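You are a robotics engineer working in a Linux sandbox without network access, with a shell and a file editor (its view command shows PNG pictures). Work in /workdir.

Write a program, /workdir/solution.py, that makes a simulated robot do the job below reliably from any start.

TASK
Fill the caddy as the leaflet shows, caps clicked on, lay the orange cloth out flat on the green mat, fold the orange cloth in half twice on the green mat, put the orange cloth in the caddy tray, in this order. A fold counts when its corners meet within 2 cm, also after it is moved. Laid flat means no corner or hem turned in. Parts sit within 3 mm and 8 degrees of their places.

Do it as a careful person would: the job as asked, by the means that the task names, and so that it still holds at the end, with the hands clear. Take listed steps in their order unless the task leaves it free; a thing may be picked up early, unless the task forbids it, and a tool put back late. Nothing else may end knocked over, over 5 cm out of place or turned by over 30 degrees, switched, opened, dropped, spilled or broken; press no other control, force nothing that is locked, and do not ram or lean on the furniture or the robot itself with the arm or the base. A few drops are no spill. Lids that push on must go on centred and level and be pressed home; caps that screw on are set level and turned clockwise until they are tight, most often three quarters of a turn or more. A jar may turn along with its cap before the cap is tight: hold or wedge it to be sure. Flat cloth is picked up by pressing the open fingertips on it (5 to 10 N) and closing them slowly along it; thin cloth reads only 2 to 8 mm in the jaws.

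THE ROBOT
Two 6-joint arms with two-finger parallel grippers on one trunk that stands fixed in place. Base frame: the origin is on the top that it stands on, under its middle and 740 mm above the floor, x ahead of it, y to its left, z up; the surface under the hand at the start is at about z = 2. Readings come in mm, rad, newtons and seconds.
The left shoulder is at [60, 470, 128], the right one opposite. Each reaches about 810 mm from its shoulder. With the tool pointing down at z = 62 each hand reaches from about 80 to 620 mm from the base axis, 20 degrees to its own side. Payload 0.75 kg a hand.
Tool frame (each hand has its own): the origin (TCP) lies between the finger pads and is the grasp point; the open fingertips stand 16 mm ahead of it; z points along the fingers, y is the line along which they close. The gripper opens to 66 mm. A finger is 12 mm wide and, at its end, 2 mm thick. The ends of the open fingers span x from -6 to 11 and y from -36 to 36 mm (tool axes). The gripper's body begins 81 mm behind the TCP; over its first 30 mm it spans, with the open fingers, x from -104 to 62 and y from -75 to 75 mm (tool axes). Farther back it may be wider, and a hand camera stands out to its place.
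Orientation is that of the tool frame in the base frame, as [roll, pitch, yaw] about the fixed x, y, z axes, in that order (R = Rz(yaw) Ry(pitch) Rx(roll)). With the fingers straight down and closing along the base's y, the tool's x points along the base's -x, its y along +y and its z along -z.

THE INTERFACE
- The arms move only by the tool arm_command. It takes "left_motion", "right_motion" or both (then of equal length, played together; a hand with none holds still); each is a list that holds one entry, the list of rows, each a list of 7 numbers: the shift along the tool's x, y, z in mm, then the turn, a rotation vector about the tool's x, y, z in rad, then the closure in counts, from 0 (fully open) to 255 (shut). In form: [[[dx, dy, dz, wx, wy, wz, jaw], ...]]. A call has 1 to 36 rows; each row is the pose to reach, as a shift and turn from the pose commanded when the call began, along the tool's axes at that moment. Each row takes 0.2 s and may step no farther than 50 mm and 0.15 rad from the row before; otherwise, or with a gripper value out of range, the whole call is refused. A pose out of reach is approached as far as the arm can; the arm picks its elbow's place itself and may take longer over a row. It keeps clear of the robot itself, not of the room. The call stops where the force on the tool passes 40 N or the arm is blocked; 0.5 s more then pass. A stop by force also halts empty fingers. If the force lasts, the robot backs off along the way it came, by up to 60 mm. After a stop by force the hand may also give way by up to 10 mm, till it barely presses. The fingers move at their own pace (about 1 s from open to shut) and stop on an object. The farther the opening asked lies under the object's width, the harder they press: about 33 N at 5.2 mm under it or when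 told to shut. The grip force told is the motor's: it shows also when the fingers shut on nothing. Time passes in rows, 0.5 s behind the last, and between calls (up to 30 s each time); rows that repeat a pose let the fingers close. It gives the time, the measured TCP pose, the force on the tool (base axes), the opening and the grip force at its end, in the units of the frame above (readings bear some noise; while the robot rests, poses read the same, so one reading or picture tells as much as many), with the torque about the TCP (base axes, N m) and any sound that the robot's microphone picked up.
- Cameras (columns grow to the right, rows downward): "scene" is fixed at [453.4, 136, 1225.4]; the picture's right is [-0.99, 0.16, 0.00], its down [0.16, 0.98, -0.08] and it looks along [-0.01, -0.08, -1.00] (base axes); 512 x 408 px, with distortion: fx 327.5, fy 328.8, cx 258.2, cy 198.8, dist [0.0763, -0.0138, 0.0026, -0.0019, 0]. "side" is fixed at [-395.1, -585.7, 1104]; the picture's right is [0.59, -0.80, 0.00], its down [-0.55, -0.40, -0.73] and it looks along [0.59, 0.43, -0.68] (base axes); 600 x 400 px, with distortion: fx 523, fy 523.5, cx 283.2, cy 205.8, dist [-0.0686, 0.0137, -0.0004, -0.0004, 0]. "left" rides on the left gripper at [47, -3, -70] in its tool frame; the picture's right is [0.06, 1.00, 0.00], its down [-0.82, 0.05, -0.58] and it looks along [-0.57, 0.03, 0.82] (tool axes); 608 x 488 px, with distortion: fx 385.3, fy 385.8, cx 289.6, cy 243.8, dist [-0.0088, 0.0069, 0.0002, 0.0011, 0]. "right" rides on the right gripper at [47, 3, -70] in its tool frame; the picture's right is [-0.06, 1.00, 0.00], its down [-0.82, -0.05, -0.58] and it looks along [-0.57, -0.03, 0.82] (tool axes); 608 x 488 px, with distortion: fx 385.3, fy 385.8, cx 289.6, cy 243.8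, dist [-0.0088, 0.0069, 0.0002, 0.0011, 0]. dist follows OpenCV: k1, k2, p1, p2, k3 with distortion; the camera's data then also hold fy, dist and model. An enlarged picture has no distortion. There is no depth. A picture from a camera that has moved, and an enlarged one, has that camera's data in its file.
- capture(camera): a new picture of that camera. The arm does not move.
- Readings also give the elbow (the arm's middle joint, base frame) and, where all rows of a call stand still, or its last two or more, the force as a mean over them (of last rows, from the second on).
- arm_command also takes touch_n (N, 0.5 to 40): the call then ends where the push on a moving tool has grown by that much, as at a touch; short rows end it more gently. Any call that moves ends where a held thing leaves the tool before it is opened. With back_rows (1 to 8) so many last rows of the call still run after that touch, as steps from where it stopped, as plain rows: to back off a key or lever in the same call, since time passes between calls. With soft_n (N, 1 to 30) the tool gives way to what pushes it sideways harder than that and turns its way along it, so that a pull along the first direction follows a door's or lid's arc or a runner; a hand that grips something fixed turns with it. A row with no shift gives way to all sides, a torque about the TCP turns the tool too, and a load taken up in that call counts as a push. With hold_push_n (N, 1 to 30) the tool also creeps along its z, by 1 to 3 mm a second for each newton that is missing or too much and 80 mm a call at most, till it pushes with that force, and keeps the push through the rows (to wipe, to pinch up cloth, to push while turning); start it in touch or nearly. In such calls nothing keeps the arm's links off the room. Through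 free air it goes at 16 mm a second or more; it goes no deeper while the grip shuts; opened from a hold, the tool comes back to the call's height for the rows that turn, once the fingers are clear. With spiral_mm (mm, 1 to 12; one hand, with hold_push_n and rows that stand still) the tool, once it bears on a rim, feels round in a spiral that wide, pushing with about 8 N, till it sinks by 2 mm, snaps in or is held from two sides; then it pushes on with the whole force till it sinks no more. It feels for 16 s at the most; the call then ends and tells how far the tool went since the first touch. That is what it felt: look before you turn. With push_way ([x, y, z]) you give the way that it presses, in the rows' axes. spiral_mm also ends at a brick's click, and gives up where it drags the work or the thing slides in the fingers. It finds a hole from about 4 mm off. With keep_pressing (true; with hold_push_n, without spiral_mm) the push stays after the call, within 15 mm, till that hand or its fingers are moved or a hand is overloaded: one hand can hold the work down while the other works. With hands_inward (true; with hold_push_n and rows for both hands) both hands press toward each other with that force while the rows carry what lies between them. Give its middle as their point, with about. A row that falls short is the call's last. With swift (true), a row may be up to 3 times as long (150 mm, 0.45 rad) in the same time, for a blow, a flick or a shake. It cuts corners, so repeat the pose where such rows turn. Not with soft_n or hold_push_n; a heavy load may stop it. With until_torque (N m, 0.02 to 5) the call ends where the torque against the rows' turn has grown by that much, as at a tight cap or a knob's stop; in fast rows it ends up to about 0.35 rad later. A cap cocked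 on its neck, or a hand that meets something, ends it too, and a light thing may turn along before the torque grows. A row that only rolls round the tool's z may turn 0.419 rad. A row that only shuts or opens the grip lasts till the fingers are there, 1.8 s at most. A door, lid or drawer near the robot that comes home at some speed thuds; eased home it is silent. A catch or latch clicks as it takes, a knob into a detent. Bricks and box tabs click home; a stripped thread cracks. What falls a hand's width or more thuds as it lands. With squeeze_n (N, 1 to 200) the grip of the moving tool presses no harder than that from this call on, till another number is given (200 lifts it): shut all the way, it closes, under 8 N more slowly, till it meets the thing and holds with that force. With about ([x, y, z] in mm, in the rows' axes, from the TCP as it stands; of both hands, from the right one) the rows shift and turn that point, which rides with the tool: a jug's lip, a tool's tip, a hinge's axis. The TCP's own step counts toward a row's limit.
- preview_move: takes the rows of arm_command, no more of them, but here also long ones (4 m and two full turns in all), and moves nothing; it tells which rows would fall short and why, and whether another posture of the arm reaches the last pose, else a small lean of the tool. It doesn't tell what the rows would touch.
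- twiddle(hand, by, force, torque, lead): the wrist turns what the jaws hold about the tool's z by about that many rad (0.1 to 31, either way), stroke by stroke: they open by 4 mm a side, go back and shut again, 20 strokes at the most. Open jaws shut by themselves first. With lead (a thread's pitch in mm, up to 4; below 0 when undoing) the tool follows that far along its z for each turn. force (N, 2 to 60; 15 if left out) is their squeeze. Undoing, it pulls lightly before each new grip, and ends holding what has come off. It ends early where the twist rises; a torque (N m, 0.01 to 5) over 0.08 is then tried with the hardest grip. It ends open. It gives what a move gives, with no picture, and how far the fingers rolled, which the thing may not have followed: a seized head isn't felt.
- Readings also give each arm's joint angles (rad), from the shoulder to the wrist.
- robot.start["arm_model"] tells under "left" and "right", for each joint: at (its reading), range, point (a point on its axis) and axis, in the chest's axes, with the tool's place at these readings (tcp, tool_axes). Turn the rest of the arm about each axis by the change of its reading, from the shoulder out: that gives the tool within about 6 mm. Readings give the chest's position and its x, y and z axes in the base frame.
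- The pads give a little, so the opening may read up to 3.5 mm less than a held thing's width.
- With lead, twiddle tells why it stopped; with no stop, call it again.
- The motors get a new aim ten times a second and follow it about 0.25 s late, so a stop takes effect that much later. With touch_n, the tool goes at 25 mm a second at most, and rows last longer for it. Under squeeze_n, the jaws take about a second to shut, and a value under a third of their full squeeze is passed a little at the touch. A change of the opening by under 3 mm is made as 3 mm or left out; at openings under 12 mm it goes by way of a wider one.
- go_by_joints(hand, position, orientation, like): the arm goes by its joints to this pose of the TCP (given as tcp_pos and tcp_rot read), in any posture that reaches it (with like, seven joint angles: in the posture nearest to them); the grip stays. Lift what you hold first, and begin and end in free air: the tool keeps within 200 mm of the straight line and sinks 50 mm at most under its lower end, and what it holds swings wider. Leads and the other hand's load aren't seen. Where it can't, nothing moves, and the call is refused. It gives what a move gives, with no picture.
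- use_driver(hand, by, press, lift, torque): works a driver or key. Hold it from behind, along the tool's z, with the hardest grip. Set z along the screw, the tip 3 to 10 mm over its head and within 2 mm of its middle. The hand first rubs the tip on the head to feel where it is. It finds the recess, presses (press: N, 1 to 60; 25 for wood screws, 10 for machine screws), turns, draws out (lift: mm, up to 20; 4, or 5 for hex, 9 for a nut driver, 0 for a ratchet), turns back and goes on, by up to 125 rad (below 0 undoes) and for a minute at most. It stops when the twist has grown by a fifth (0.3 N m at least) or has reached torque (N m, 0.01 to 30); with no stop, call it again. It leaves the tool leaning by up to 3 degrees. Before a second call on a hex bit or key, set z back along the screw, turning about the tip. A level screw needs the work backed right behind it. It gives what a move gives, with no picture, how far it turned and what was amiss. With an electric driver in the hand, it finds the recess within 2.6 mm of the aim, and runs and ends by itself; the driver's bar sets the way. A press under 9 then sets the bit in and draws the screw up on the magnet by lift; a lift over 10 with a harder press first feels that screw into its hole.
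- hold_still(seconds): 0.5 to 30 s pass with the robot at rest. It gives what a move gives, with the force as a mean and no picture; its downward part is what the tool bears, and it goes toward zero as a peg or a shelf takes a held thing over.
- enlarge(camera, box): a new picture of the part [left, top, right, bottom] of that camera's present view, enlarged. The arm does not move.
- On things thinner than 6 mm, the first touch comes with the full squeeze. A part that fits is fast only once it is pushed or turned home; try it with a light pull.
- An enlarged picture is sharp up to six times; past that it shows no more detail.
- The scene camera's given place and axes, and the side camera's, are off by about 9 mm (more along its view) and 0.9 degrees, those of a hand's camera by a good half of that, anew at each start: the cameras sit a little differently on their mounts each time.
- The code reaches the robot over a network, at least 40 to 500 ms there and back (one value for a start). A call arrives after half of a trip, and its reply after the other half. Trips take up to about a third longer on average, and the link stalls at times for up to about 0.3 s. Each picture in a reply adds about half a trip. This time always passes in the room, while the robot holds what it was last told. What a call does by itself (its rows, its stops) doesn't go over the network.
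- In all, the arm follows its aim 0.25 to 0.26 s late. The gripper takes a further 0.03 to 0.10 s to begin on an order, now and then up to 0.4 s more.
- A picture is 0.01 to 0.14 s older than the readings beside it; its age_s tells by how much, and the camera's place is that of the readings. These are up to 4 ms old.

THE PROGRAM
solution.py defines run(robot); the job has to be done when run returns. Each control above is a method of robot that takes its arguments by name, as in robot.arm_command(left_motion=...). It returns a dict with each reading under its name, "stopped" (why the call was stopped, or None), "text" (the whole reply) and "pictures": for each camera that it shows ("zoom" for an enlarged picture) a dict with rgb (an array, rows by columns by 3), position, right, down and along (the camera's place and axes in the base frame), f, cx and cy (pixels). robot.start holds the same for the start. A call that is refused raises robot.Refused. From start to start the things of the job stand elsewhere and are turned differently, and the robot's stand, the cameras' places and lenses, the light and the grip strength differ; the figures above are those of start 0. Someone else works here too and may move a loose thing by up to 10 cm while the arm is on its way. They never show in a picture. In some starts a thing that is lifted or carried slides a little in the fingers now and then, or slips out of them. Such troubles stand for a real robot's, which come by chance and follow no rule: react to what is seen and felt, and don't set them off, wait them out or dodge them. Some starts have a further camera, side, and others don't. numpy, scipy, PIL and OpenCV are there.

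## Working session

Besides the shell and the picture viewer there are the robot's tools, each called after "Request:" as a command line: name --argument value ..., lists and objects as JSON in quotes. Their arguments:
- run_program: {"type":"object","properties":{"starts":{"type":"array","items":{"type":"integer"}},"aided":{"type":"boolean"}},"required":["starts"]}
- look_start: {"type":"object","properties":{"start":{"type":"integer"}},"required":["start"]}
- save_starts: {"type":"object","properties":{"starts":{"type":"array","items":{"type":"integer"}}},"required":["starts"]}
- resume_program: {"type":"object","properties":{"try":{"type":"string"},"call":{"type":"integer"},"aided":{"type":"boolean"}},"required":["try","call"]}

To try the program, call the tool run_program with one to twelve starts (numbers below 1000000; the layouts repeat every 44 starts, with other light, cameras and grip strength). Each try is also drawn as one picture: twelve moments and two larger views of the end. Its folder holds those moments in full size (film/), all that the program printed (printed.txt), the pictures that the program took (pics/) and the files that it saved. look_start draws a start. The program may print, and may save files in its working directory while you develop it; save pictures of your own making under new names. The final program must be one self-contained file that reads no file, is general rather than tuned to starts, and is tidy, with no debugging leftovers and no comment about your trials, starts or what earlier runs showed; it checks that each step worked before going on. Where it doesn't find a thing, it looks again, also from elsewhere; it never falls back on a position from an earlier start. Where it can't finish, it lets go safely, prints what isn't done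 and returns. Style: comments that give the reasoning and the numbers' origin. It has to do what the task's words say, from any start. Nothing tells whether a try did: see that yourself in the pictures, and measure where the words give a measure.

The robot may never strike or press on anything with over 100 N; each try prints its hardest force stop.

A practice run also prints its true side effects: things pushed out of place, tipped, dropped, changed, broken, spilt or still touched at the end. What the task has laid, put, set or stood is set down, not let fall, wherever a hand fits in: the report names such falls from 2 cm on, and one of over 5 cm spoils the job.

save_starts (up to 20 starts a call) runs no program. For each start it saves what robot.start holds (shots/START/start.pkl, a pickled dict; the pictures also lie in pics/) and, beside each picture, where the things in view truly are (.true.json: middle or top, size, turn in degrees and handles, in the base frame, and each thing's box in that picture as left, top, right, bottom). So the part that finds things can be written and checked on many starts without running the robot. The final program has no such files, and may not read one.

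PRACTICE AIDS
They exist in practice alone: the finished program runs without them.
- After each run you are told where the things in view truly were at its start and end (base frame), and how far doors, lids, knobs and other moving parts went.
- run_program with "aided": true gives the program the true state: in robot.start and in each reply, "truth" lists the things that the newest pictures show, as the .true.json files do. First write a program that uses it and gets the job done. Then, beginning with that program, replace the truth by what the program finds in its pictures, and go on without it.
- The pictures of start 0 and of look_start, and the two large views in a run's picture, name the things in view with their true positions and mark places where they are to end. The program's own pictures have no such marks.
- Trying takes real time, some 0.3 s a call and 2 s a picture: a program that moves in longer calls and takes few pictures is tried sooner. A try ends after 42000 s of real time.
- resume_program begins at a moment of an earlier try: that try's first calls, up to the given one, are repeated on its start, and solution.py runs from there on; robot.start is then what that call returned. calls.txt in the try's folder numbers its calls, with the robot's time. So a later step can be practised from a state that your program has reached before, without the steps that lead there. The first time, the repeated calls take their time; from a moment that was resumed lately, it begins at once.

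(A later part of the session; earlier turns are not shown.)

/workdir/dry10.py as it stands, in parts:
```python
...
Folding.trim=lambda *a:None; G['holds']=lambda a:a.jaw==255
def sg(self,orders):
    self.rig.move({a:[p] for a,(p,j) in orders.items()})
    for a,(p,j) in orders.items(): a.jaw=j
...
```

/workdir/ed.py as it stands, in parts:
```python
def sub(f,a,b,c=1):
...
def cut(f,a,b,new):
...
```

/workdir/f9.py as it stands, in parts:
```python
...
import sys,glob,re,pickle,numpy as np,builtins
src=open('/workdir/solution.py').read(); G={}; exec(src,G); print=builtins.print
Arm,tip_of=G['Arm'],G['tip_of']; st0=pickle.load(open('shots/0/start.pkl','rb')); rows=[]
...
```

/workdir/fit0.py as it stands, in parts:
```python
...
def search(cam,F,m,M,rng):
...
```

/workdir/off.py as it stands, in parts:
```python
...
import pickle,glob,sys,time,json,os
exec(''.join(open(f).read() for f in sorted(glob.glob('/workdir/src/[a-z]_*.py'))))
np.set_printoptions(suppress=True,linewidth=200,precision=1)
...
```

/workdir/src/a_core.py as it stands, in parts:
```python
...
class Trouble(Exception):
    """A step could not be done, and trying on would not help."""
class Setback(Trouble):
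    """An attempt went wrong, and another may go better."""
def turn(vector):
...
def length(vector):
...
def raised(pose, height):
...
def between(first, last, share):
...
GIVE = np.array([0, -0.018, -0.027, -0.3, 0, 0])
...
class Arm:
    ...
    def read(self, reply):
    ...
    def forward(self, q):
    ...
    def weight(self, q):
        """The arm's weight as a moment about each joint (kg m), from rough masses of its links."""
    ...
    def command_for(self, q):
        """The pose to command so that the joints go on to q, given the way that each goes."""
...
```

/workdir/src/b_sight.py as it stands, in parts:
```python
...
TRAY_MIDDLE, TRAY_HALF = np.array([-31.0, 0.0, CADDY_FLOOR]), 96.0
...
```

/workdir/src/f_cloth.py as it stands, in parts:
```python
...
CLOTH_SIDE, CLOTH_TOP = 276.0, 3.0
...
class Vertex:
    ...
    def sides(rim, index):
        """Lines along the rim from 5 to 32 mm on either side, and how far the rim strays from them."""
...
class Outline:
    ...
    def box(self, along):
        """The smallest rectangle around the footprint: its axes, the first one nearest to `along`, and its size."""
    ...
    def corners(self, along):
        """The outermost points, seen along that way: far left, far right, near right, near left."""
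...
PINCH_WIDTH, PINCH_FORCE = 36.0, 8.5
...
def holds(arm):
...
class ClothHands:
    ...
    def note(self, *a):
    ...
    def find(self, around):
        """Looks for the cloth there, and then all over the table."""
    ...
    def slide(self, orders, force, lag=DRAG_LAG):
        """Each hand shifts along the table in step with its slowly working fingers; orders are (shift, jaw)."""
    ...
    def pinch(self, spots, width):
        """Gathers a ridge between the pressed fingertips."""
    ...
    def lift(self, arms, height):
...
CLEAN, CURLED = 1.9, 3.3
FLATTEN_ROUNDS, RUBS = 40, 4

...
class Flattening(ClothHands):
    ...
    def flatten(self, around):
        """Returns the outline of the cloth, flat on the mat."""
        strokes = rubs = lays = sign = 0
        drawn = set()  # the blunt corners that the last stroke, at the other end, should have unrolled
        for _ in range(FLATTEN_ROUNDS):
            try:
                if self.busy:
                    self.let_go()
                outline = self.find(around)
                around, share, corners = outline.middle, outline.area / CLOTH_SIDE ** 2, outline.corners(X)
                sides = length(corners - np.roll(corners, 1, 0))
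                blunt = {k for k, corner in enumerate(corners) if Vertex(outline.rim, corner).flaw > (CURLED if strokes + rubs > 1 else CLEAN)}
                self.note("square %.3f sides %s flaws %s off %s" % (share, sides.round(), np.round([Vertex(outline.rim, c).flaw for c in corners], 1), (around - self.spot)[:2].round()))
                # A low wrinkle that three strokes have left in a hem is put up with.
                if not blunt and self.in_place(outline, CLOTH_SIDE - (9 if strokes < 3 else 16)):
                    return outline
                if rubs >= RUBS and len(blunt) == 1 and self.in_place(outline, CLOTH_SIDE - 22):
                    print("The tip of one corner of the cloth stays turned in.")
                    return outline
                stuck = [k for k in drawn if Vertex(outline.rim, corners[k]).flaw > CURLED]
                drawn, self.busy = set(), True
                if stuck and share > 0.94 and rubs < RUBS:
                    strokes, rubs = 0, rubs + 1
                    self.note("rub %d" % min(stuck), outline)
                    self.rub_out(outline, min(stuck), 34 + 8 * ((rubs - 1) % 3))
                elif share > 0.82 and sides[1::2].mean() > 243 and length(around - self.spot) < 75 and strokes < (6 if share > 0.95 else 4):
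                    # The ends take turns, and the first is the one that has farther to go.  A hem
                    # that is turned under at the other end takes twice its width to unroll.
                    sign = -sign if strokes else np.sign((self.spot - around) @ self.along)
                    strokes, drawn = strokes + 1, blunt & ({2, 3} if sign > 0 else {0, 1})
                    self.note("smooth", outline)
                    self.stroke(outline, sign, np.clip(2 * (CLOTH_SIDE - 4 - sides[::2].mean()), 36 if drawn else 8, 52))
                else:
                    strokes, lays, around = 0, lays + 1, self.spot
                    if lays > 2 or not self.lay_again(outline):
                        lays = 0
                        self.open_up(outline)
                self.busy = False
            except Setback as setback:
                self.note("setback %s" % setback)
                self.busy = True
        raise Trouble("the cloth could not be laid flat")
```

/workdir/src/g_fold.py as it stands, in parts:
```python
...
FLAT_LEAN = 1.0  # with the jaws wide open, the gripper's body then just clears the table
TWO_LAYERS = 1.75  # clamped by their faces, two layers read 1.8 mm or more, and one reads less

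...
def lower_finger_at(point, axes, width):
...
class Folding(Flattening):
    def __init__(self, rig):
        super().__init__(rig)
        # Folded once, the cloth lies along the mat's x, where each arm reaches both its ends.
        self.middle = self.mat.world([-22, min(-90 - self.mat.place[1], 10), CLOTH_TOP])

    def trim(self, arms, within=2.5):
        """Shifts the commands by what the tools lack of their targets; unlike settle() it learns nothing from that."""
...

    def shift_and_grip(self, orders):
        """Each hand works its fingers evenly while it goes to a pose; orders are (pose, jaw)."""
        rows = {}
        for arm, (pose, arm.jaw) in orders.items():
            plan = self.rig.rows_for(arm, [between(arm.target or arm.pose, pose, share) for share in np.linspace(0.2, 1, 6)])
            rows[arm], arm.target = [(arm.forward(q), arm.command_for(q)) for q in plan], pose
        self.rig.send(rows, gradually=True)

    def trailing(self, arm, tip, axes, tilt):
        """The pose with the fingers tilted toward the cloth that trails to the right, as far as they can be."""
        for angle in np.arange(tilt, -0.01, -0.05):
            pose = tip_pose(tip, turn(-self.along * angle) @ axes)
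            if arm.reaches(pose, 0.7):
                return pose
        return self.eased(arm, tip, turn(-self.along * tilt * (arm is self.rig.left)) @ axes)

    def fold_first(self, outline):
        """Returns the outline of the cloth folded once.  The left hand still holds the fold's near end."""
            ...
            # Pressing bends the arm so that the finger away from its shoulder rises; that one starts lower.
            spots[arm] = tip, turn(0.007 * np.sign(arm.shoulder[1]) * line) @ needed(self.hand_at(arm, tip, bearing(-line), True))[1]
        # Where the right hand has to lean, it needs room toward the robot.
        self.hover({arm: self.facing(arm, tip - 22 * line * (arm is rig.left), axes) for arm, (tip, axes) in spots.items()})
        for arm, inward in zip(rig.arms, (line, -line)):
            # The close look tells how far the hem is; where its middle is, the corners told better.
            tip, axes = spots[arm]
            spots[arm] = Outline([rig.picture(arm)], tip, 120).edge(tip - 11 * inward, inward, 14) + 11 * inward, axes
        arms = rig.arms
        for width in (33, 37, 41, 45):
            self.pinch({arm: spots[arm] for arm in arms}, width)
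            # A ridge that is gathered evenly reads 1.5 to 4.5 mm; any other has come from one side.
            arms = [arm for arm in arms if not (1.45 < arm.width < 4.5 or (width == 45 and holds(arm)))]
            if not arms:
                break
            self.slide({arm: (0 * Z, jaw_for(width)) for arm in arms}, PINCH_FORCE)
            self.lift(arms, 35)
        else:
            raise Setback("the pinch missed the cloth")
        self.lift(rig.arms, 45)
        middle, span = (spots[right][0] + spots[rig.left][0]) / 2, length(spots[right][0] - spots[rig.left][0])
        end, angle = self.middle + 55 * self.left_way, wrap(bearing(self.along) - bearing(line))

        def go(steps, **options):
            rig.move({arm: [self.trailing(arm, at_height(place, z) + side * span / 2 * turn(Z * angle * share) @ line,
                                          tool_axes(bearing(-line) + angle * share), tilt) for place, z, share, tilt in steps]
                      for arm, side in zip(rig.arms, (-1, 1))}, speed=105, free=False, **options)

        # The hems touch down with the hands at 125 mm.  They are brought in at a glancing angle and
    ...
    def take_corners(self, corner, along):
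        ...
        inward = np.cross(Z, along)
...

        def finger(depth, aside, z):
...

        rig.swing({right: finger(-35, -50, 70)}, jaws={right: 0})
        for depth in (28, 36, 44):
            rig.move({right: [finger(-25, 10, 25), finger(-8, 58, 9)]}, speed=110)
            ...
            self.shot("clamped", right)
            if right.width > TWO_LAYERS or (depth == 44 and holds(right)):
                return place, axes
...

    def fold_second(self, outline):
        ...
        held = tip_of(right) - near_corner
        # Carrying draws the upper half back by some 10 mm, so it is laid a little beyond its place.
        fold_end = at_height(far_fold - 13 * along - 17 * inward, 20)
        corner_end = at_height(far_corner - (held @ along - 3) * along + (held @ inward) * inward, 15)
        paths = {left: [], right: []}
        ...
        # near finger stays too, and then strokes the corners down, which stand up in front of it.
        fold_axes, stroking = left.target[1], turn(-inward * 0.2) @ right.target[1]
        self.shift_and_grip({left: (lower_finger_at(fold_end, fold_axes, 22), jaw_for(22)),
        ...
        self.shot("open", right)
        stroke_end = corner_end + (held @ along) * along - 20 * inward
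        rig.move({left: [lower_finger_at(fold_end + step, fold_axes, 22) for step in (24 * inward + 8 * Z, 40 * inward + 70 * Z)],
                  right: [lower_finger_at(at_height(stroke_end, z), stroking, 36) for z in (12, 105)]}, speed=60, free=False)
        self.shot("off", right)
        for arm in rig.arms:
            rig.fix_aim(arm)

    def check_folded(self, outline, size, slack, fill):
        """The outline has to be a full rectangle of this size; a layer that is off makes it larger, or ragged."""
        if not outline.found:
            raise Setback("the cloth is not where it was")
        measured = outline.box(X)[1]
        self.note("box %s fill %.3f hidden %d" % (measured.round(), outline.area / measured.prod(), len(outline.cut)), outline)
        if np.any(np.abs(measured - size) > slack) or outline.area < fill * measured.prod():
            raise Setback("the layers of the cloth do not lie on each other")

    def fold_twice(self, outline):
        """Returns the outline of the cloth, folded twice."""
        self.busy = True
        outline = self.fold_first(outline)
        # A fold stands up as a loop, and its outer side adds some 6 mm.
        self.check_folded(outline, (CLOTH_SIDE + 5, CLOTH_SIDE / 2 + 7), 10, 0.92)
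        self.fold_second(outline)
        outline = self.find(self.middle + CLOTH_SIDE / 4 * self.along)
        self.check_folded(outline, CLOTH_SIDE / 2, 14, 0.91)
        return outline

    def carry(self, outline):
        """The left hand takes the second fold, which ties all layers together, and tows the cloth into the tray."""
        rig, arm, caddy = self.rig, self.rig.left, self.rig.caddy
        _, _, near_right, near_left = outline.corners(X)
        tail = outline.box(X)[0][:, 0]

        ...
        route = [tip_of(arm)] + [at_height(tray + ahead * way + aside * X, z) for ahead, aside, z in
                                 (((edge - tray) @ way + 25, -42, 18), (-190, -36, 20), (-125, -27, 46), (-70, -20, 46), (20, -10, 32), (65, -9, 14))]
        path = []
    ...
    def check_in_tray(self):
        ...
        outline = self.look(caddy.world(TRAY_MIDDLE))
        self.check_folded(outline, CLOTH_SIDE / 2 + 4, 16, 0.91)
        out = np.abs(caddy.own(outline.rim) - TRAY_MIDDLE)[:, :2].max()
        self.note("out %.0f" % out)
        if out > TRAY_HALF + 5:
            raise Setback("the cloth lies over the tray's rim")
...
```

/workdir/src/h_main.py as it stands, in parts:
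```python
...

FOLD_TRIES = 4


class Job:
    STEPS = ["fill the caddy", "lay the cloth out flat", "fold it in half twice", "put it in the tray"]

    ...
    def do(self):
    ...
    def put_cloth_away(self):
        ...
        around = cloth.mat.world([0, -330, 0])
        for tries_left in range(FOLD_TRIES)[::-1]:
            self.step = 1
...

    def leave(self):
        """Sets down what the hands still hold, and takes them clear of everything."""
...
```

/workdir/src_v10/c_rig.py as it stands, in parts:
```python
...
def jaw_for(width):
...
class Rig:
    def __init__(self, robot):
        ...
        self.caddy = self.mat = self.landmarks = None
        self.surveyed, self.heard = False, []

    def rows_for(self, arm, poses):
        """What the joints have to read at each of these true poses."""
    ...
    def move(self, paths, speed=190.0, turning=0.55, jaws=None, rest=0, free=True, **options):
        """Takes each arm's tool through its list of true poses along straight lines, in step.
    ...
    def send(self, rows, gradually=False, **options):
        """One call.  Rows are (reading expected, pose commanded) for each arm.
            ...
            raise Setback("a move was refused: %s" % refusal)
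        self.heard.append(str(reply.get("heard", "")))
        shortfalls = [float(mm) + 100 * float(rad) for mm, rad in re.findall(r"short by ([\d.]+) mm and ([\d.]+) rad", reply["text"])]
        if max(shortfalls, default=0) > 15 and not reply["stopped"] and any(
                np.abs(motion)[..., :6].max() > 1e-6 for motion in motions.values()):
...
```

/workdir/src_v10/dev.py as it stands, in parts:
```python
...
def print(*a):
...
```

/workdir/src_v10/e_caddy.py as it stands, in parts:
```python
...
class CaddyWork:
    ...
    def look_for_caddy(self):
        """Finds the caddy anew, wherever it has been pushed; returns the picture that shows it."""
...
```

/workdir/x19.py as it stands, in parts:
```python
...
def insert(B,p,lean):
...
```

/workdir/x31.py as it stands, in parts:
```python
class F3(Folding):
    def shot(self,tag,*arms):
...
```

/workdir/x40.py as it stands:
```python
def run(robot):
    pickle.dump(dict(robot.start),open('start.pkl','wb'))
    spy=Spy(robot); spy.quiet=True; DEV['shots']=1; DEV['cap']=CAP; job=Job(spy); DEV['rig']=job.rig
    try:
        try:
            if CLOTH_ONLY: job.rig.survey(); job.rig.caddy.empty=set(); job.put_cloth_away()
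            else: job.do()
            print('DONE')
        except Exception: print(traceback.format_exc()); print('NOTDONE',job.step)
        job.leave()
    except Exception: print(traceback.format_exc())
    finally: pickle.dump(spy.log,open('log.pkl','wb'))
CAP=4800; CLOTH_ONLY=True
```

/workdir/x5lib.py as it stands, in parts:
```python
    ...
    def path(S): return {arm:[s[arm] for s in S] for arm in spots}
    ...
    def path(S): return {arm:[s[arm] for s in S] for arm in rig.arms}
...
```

View /workdir/v/a.png

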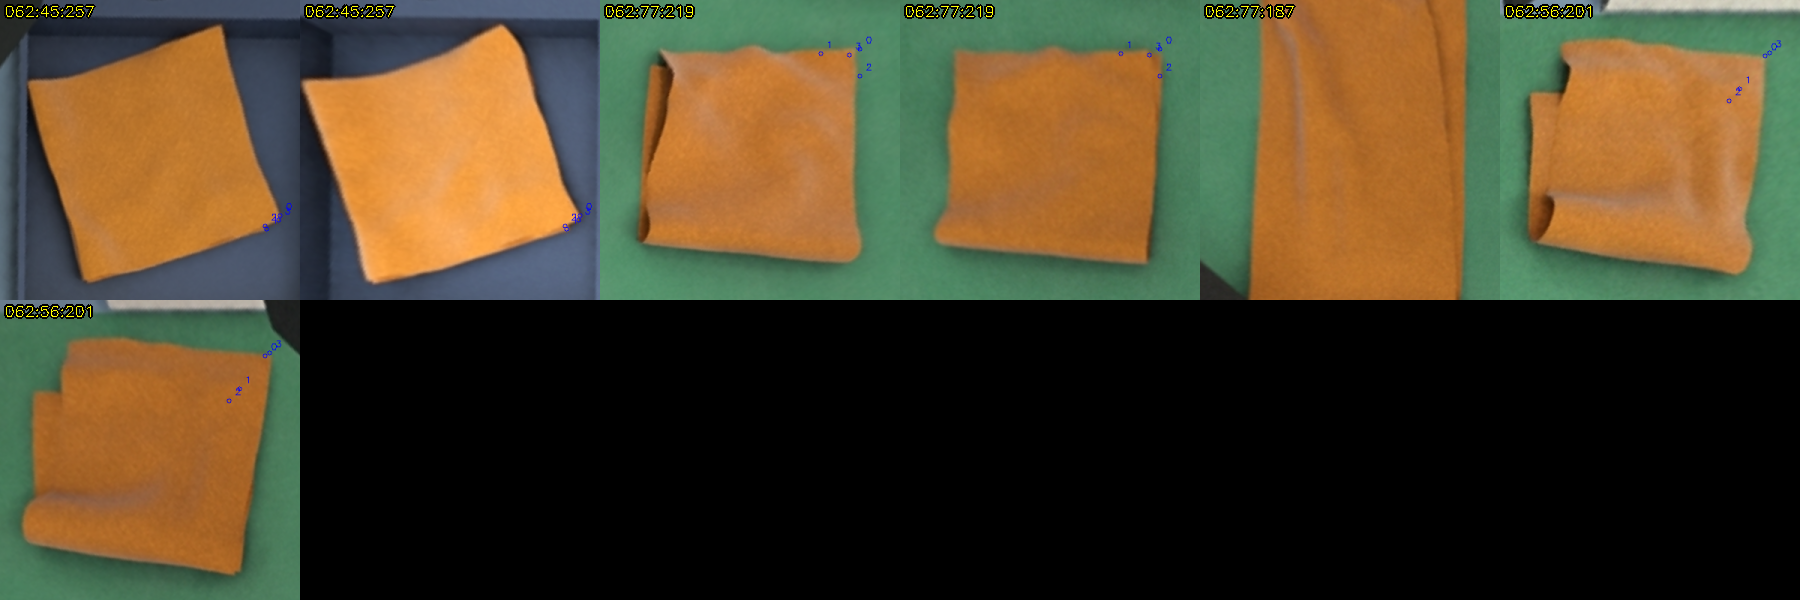

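```bash
cd /workdir && cat > /tmp/e3.py <<'EOF'
import sys; sys.path.insert(0,'/workdir')
from ed import *
cut('g_fold.py','''    def shift_and_grip(self, orders):''','''    def trailing(''','''    def shift_and_grip(self, orders):
        """Each hand works its fingers evenly while it goes to a pose nearby; orders are (pose, jaw).

        What trim() has added to the command stays in it.
        """
        rows = {}
        for arm, (pose, arm.jaw) in orders.items():
            added = arm.aim[0] - arm.forward(arm.aim_q)[0]
            plan = self.rig.rows_for(arm, [between(arm.target or arm.pose, pose, share) for share in np.linspace(0.2, 1, 6)])
            rows[arm] = [(arm.forward(q), (aim[0] + added, aim[1])) for q, aim in zip(plan, map(arm.command_for, plan))]
            arm.target = pose
        self.rig.send(rows, gradually=True)

''')
cut('g_fold.py','''        arms = rig.arms
        for width in (33, 37''','''        middle, span = (spots''','''        self.pinch(spots, 33)
        # A ridge that is gathered evenly reads 1.5 to 4.5 mm.  Any other lets one half slip out farther
        # than the other, so it is pushed flat again; only if that keeps happening does it have to do.
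        if not all(1.45 < arm.width < 4.5 or (holds(arm) and self.uneven >= 5) for arm in rig.arms):
            self.uneven += 1
            self.slide({arm: (0 * Z, jaw_for(PINCH_WIDTH)) for arm in rig.arms}, PINCH_FORCE)
            self.lift(rig.arms, 110)
            raise Setback("the pinch did not gather the cloth evenly")
        self.lift(rig.arms, 45)
''')
sub('g_fold.py','''min(-90 - self.mat.place[1], 10), CLOTH_TOP])
''','''min(-90 - self.mat.place[1], 10), CLOTH_TOP])
        self.uneven = 0
''')
sub('g_fold.py','for depth in (28, 36, 44):','for depth in (28, 38):')
sub('g_fold.py','(depth == 44 and holds(right))','(depth == 38 and holds(right))')
sub('g_fold.py','''clamped by their faces, two layers read 1.8 mm or more, and one reads less''','''clamped by their faces, a single layer reads less than this; two mostly read more''')
sub('g_fold.py','''        # Carrying draws the upper half back by some 10 mm, so it is laid a little beyond its place.
''','''        # Turning over draws the lower half 7 mm nearer, and carrying later draws the upper one back by 10 mm.
''')
sub('g_fold.py','(held @ along - 3) * along + (held @ inward) * inward, 15)','(held @ along + 2) * along + (held @ inward - 2) * inward, 15)')
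cut('g_fold.py','''        stroke_end = ''','''        self.shot("off", right)
        for arm in rig.arms:''','''        # That finger stays clear of the lying layers, which it would drag along.
        ends = {left: lower_finger_at(fold_end + 24 * inward + 8 * Z, fold_axes, 22),
                right: lower_finger_at(corner_end + (held @ along) * along - 16 * inward, stroking, 36)}
        self.shift_and_grip({arm: (pose, arm.jaw) for arm, pose in ends.items()})
        self.shot("stroke", right)
        rig.move({left: [(ends[left][0] + 16 * inward + 62 * Z, fold_axes)], right: [raised(ends[right], 90)]}, speed=80, free=False)
''')
cut('g_fold.py','''    def check_folded(''','''    def carry(''','''    def check_folded(self, outline, size, slack, fill):
        """The outline has to be a full rectangle of this size; a layer that is off makes it larger, or ragged."""
        if not outline.found:
            raise Setback("the cloth is not where it was")
        measured = outline.box(X)[1]
        self.note("box %s fill %.3f hidden %d" % (measured.round(), outline.area / measured.prod(), len(outline.cut)), outline)
        if np.any(np.abs(measured - size) > slack) or outline.area < fill * measured.prod():
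            # It will have to be laid out again, and for that only a corner on its open side is of use.
            self.tried = list(outline.corners(X)[[0, 3] if measured[0] > 200 else [0, 2, 3]])
            raise Setback("the layers of the cloth do not lie on each other")

    def fold_twice(self, outline):
        """Returns the outline of the cloth, folded twice."""
        self.busy = True
        outline = self.fold_first(outline)
        # A fold stands up as a loop, and its outer side adds some 6 mm.  Corners that are 2 cm apart
        # leave about 6 % of the rectangle bare.
        self.check_folded(outline, (CLOTH_SIDE + 5, CLOTH_SIDE / 2 + 7), 7, 0.93)
        self.fold_second(outline)
        outline = self.find(self.middle + CLOTH_SIDE / 4 * self.along)
        self.check_folded(outline, CLOTH_SIDE / 2, 14, 0.938)
        return outline

''')
sub('g_fold.py','(65, -9, 14)','(59, -9, 14)')
sub('g_fold.py','CLOTH_SIDE / 2 + 4, 16, 0.91)','CLOTH_SIDE / 2 + 4, 16, 0.928)')
sub('g_fold.py','out > TRAY_HALF + 5','out > TRAY_HALF + 12')
sub('f_cloth.py','elif share > 0.82 and sides[1::2].mean() > 243 and length(around - self.spot) < 75 and strokes < (6 if share > 0.95 else 4):',
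 'elif (share > (0.82 if sides[1::2].mean() > 243 else 0.89) and length(around - self.spot) < 90\n                      and strokes < (6 if share > 0.95 else 4)):')
sub('f_cloth.py','if stuck and share > 0.94 and','if stuck and share > 0.92 and')
sub('f_cloth.py','FLATTEN_ROUNDS, RUBS = 40, 4','RUBS = 6\nTIME_LIMIT = 2400.0  # s; the whole job takes about 700 s when nothing goes wrong')
sub('f_cloth.py','for _ in range(FLATTEN_ROUNDS):','while self.rig.time < TIME_LIMIT:')
sub('f_cloth.py','raise Trouble("the cloth could not be laid flat")','raise Trouble("there is no time left to lay the cloth out anew")')
sub('c_rig.py','self.surveyed, self.heard = False, []','self.surveyed, self.heard, self.time = False, [], 0.0')
sub('c_rig.py','''        self.heard.append(str(reply.get("heard", "")))
''','''        self.heard.append(str(reply.get("heard", "")))
        self.time = reply["time_s"]
''')
cut('h_main.py','FOLD_TRIES = 4','class Job:','')
cut('h_main.py','        for tries_left in range','    def leave(','''        while self.step < len(self.STEPS):
            self.step = 1
            outline = cloth.flatten(around)
            cloth.note("flat", outline)
            try:
                self.step, around = 2, cloth.middle
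                outline = cloth.fold_twice(outline)
                self.step = 3
                self.parts.look_for_caddy()
                cloth.carry(outline)
                self.parts.look_for_caddy()
                cloth.check_in_tray()
                self.step = 4
            except Setback as setback:
                cloth.note("setback %s" % setback)
                print("The cloth has to be laid out again: %s." % setback)

''')
EOF
python3 /tmp/e3.py && ./mk.sh x40.py && sed -i "s/^def sg(self,orders):/def sg(self,orders,_=0):/" dry10.py && python3 dry10.py 2>&1 | grep -v 'over' | head -30; sed -n 1,22p src/h_main.py | head -30; grep -n "aim_q" src/*.py | head
```

```text
-40 20 32 0
  HANDS fold 9
-40 8 20 0.08
-40 8 20 -0.08
-40 -14 -32 0
-140 20 32 0
-140 8 20 0.08
-140 8 20 -0.08
-140 -14 -32 0
  WARN fold left [ 205. -114.   47.] elbow 0.42 pitch 1.51 step 0.16 gap 159
  WARN fold left [ 205. -114.   21.] elbow 0.46 pitch 1.51 step 0.04 gap 144


# ---------------------------------------------------------------------------
# The job.
# ---------------------------------------------------------------------------

class Job:
    STEPS = ["fill the caddy", "lay the cloth out flat", "fold it in half twice", "put it in the tray"]

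    def __init__(self, robot):
        self.rig = Rig(robot)
        self.parts, self.cloth, self.step = CaddyWork(self.rig), None, 0

    def do(self):
        self.rig.survey()
        self.parts.fill()
        self.rig.go_home(self.rig.arms)
        self.put_cloth_away()

    def put_cloth_away(self):
        """A cloth that is badly folded, or comes apart on its way, is laid out flat again."""
        cloth = self.cloth = Folding(self.rig)
src/a_core.py:296:        self.aim_q = q + GIVE * self.weight(q) + self.lead[self.way.astype(int) + 1, np.arange(6)]
src/a_core.py:297:        return self.forward(self.aim_q)
src/g_fold.py:53:            added = arm.aim[0] - arm.forward(arm.aim_q)[0]
```

```bash
cd /workdir && cat > /tmp/e4.py <<'EOF'
import sys; sys.path.insert(0,'/workdir')
from ed import *
cut('g_fold.py','''    def shift_and_grip(self, orders):''','''    def trailing(''','''    def shift_and_grip(self, orders):
        """Each hand works its fingers evenly while it goes to a pose; orders are (pose, jaw)."""
        rows = {}
        for arm, (pose, arm.jaw) in orders.items():
            plan = self.rig.rows_for(arm, [between(arm.target or arm.pose, pose, share) for share in np.linspace(0.2, 1, 6)])
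            rows[arm], arm.target = [(arm.forward(q), arm.command_for(q)) for q in plan], pose
        self.rig.send(rows, gradually=True)

''')
cut('g_fold.py','''        fold_axes, stroking = ''','''        self.shot("off", right)
        for arm in rig.arms:''','''        # It has to stay clear of the lying layers, which it would drag along; and when the taut hem
        # is let go, the soft arm springs down and outward by some 6 mm.
        fold_axes, stroking = left.target[1], turn(-inward * 0.2) @ right.target[1]
        corner_end += 5 * Z + 4 * inward
        self.shift_and_grip({left: (lower_finger_at(fold_end, fold_axes, 22), jaw_for(22)),
                             right: (lower_finger_at(corner_end, stroking, 36), jaw_for(36))})
        self.shot("open", right)
        rig.move({left: [lower_finger_at(fold_end + 24 * inward + 8 * Z, fold_axes, 22)],
                  right: [lower_finger_at(corner_end + (held @ along) * along - 16 * inward, stroking, 36)]}, speed=60, free=False)
        self.shot("stroke", right)
        rig.move({left: [(left.target[0] + 16 * inward + 62 * Z, fold_axes)], right: [raised(right.target, 90)]}, speed=80, free=False)
''')
sub('a_core.py','''        self.aim_q = q + GIVE * self.weight(q) + self.lead[self.way.astype(int) + 1, np.arange(6)]
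        return self.forward(self.aim_q)''','''        return self.forward(q + GIVE * self.weight(q) + self.lead[self.way.astype(int) + 1, np.arange(6)])''')
sub('h_main.py','''# ---------------------------------------------------------------------------

class Job''','''# ---------------------------------------------------------------------------


class Job''')
EOF
python3 /tmp/e4.py && ./mk.sh x40.py && python3 dry10.py 2>&1 | grep -v 'over' | head -30
cat > final.py <<'EOF'
"""clean build: final.py [out]"""
import re,glob,sys,ast
s=''.join(open(f).read() for f in sorted(glob.glob('/workdir/src/[a-z]_*.py')))
s=re.sub(r'    def note\(self, \*a\):\n        pass\n\n','',s)
s=''.join(l for l in s.splitlines(True) if not re.match(r'\s*(self|cloth)\.(note|shot|debug)\b',l))
ast.parse(s); assert not re.search(r'\.(note|shot|debug)\b',s)
open(sys.argv[1] if len(sys.argv)>1 else '/workdir/solution.py','w').write(s); print(len(s.splitlines()),'lines')
EOF
python3 final.py /tmp/fin.py; python3 -m pyflakes /tmp/fin.py 2>&1 | head -3
```

```text
-40 20 32 0
  HANDS fold 9
-40 8 20 0.08
-40 8 20 -0.08
-40 -14 -32 0
-140 20 32 0
-140 8 20 0.08
-140 8 20 -0.08
-140 -14 -32 0
  WARN fold left [ 205. -114.   47.] elbow 0.42 pitch 1.51 step 0.16 gap 159
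  WARN fold left [ 205. -114.   21.] elbow 0.46 pitch 1.51 step 0.04 gap 144
2714 lines
python3.13: No module named pyflakes
```

```bash
cd /workdir && ls | head -80 && cat x40.py | head -60 && wc -l src/*.py solution.py | head -20
```

```text
an1.py
base.py
cache_o.pkl
cal.pkl
cal2.pkl
cl.py
col.py
cz.py
cz2.py
dry.py
dry10.py
dry2.py
dry3.py
dry4.py
dry5.py
dry6.py
dry7.py
dry8.py
dry9.py
e1.py
e2.py
e3.py
ed.py
f10.pkl
f10.py
f11.py
f2.py
f3.py
f4.py
f5.py
f6.py
f7.py
f8.pkl
f8.py
f9.py
f_cloth_old.py
f_cloth_v2.py
f_cloth_v3.py
f_cloth_v5.py
f_cloth_v6.py
f_cloth_v7.py
f_cloth_v8.py
f_cloth_v9.py
final.py
fit0.py
fit1.py
fit2.py
fit3.py
fit4.py
fit5.py
fit6.py
fl.py
fq.py
fs.py
fw.py
g_fold_v2.py
g_fold_v8.py
kl.py
last.sh
lay.py
lay2.py
lay3.py
mk.sh
mont.py
off.py
pairs.py
pc.py
pics
pl2.py
pl3.py
plan.py
pm.py
pq.py
pr2.py
prof.py
ps.py
ps2.py
pv.py
pw.py
def run(robot):
    pickle.dump(dict(robot.start),open('start.pkl','wb'))
    spy=Spy(robot); spy.quiet=True; DEV['shots']=1; DEV['cap']=CAP; job=Job(spy); DEV['rig']=job.rig
    try:
        try:
            if CLOTH_ONLY: job.rig.survey(); job.rig.caddy.empty=set(); job.put_cloth_away()
            else: job.do()
            print('DONE')
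        except Exception: print(traceback.format_exc()); print('NOTDONE',job.step)
        job.leave()
    except Exception: print(traceback.format_exc())
    finally: pickle.dump(spy.log,open('log.pkl','wb'))
CAP=4800; CLOTH_ONLY=True
   309 src/a_core.py
   347 src/b_sight.py
   290 src/c_rig.py
   315 src/d_parts.py
    76 src/dev.py
    18 src/devc.py
    30 src/devk.py
   444 src/e_caddy.py
   732 src/f_cloth.py
   267 src/g_fold.py
    64 src/h_main.py
  2905 solution.py
  5797 total
```

```bash
cd /workdir && cat final.py | head -80 && cat mk.sh
```

```text
"""clean build: final.py [out]"""
import re,glob,sys,ast
s=''.join(open(f).read() for f in sorted(glob.glob('/workdir/src/[a-z]_*.py')))
s=re.sub(r'    def note\(self, \*a\):\n        pass\n\n','',s)
s=''.join(l for l in s.splitlines(True) if not re.match(r'\s*(self|cloth)\.(note|shot|debug)\b',l))
ast.parse(s); assert not re.search(r'\.(note|shot|debug)\b',s)
open(sys.argv[1] if len(sys.argv)>1 else '/workdir/solution.py','w').write(s); print(len(s.splitlines()),'lines')
#!/bin/bash
# usage: mk.sh xN.py  -> solution.py (dev build)
cat src/[a-z]_*.py src/dev.py src/devc.py src/devk.py "$@" > solution.py && python3 -c "import ast;ast.parse(open('solution.py').read())"
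```

```bash
cd /workdir && sed -i 's/^CAP=4800; CLOTH_ONLY=True/CAP=6300; CLOTH_ONLY=False/' x40.py && ./mk.sh x40.py && tail -1 solution.py && cp -r src src_v12
```

```text
CAP=6300; CLOTH_ONLY=False
```

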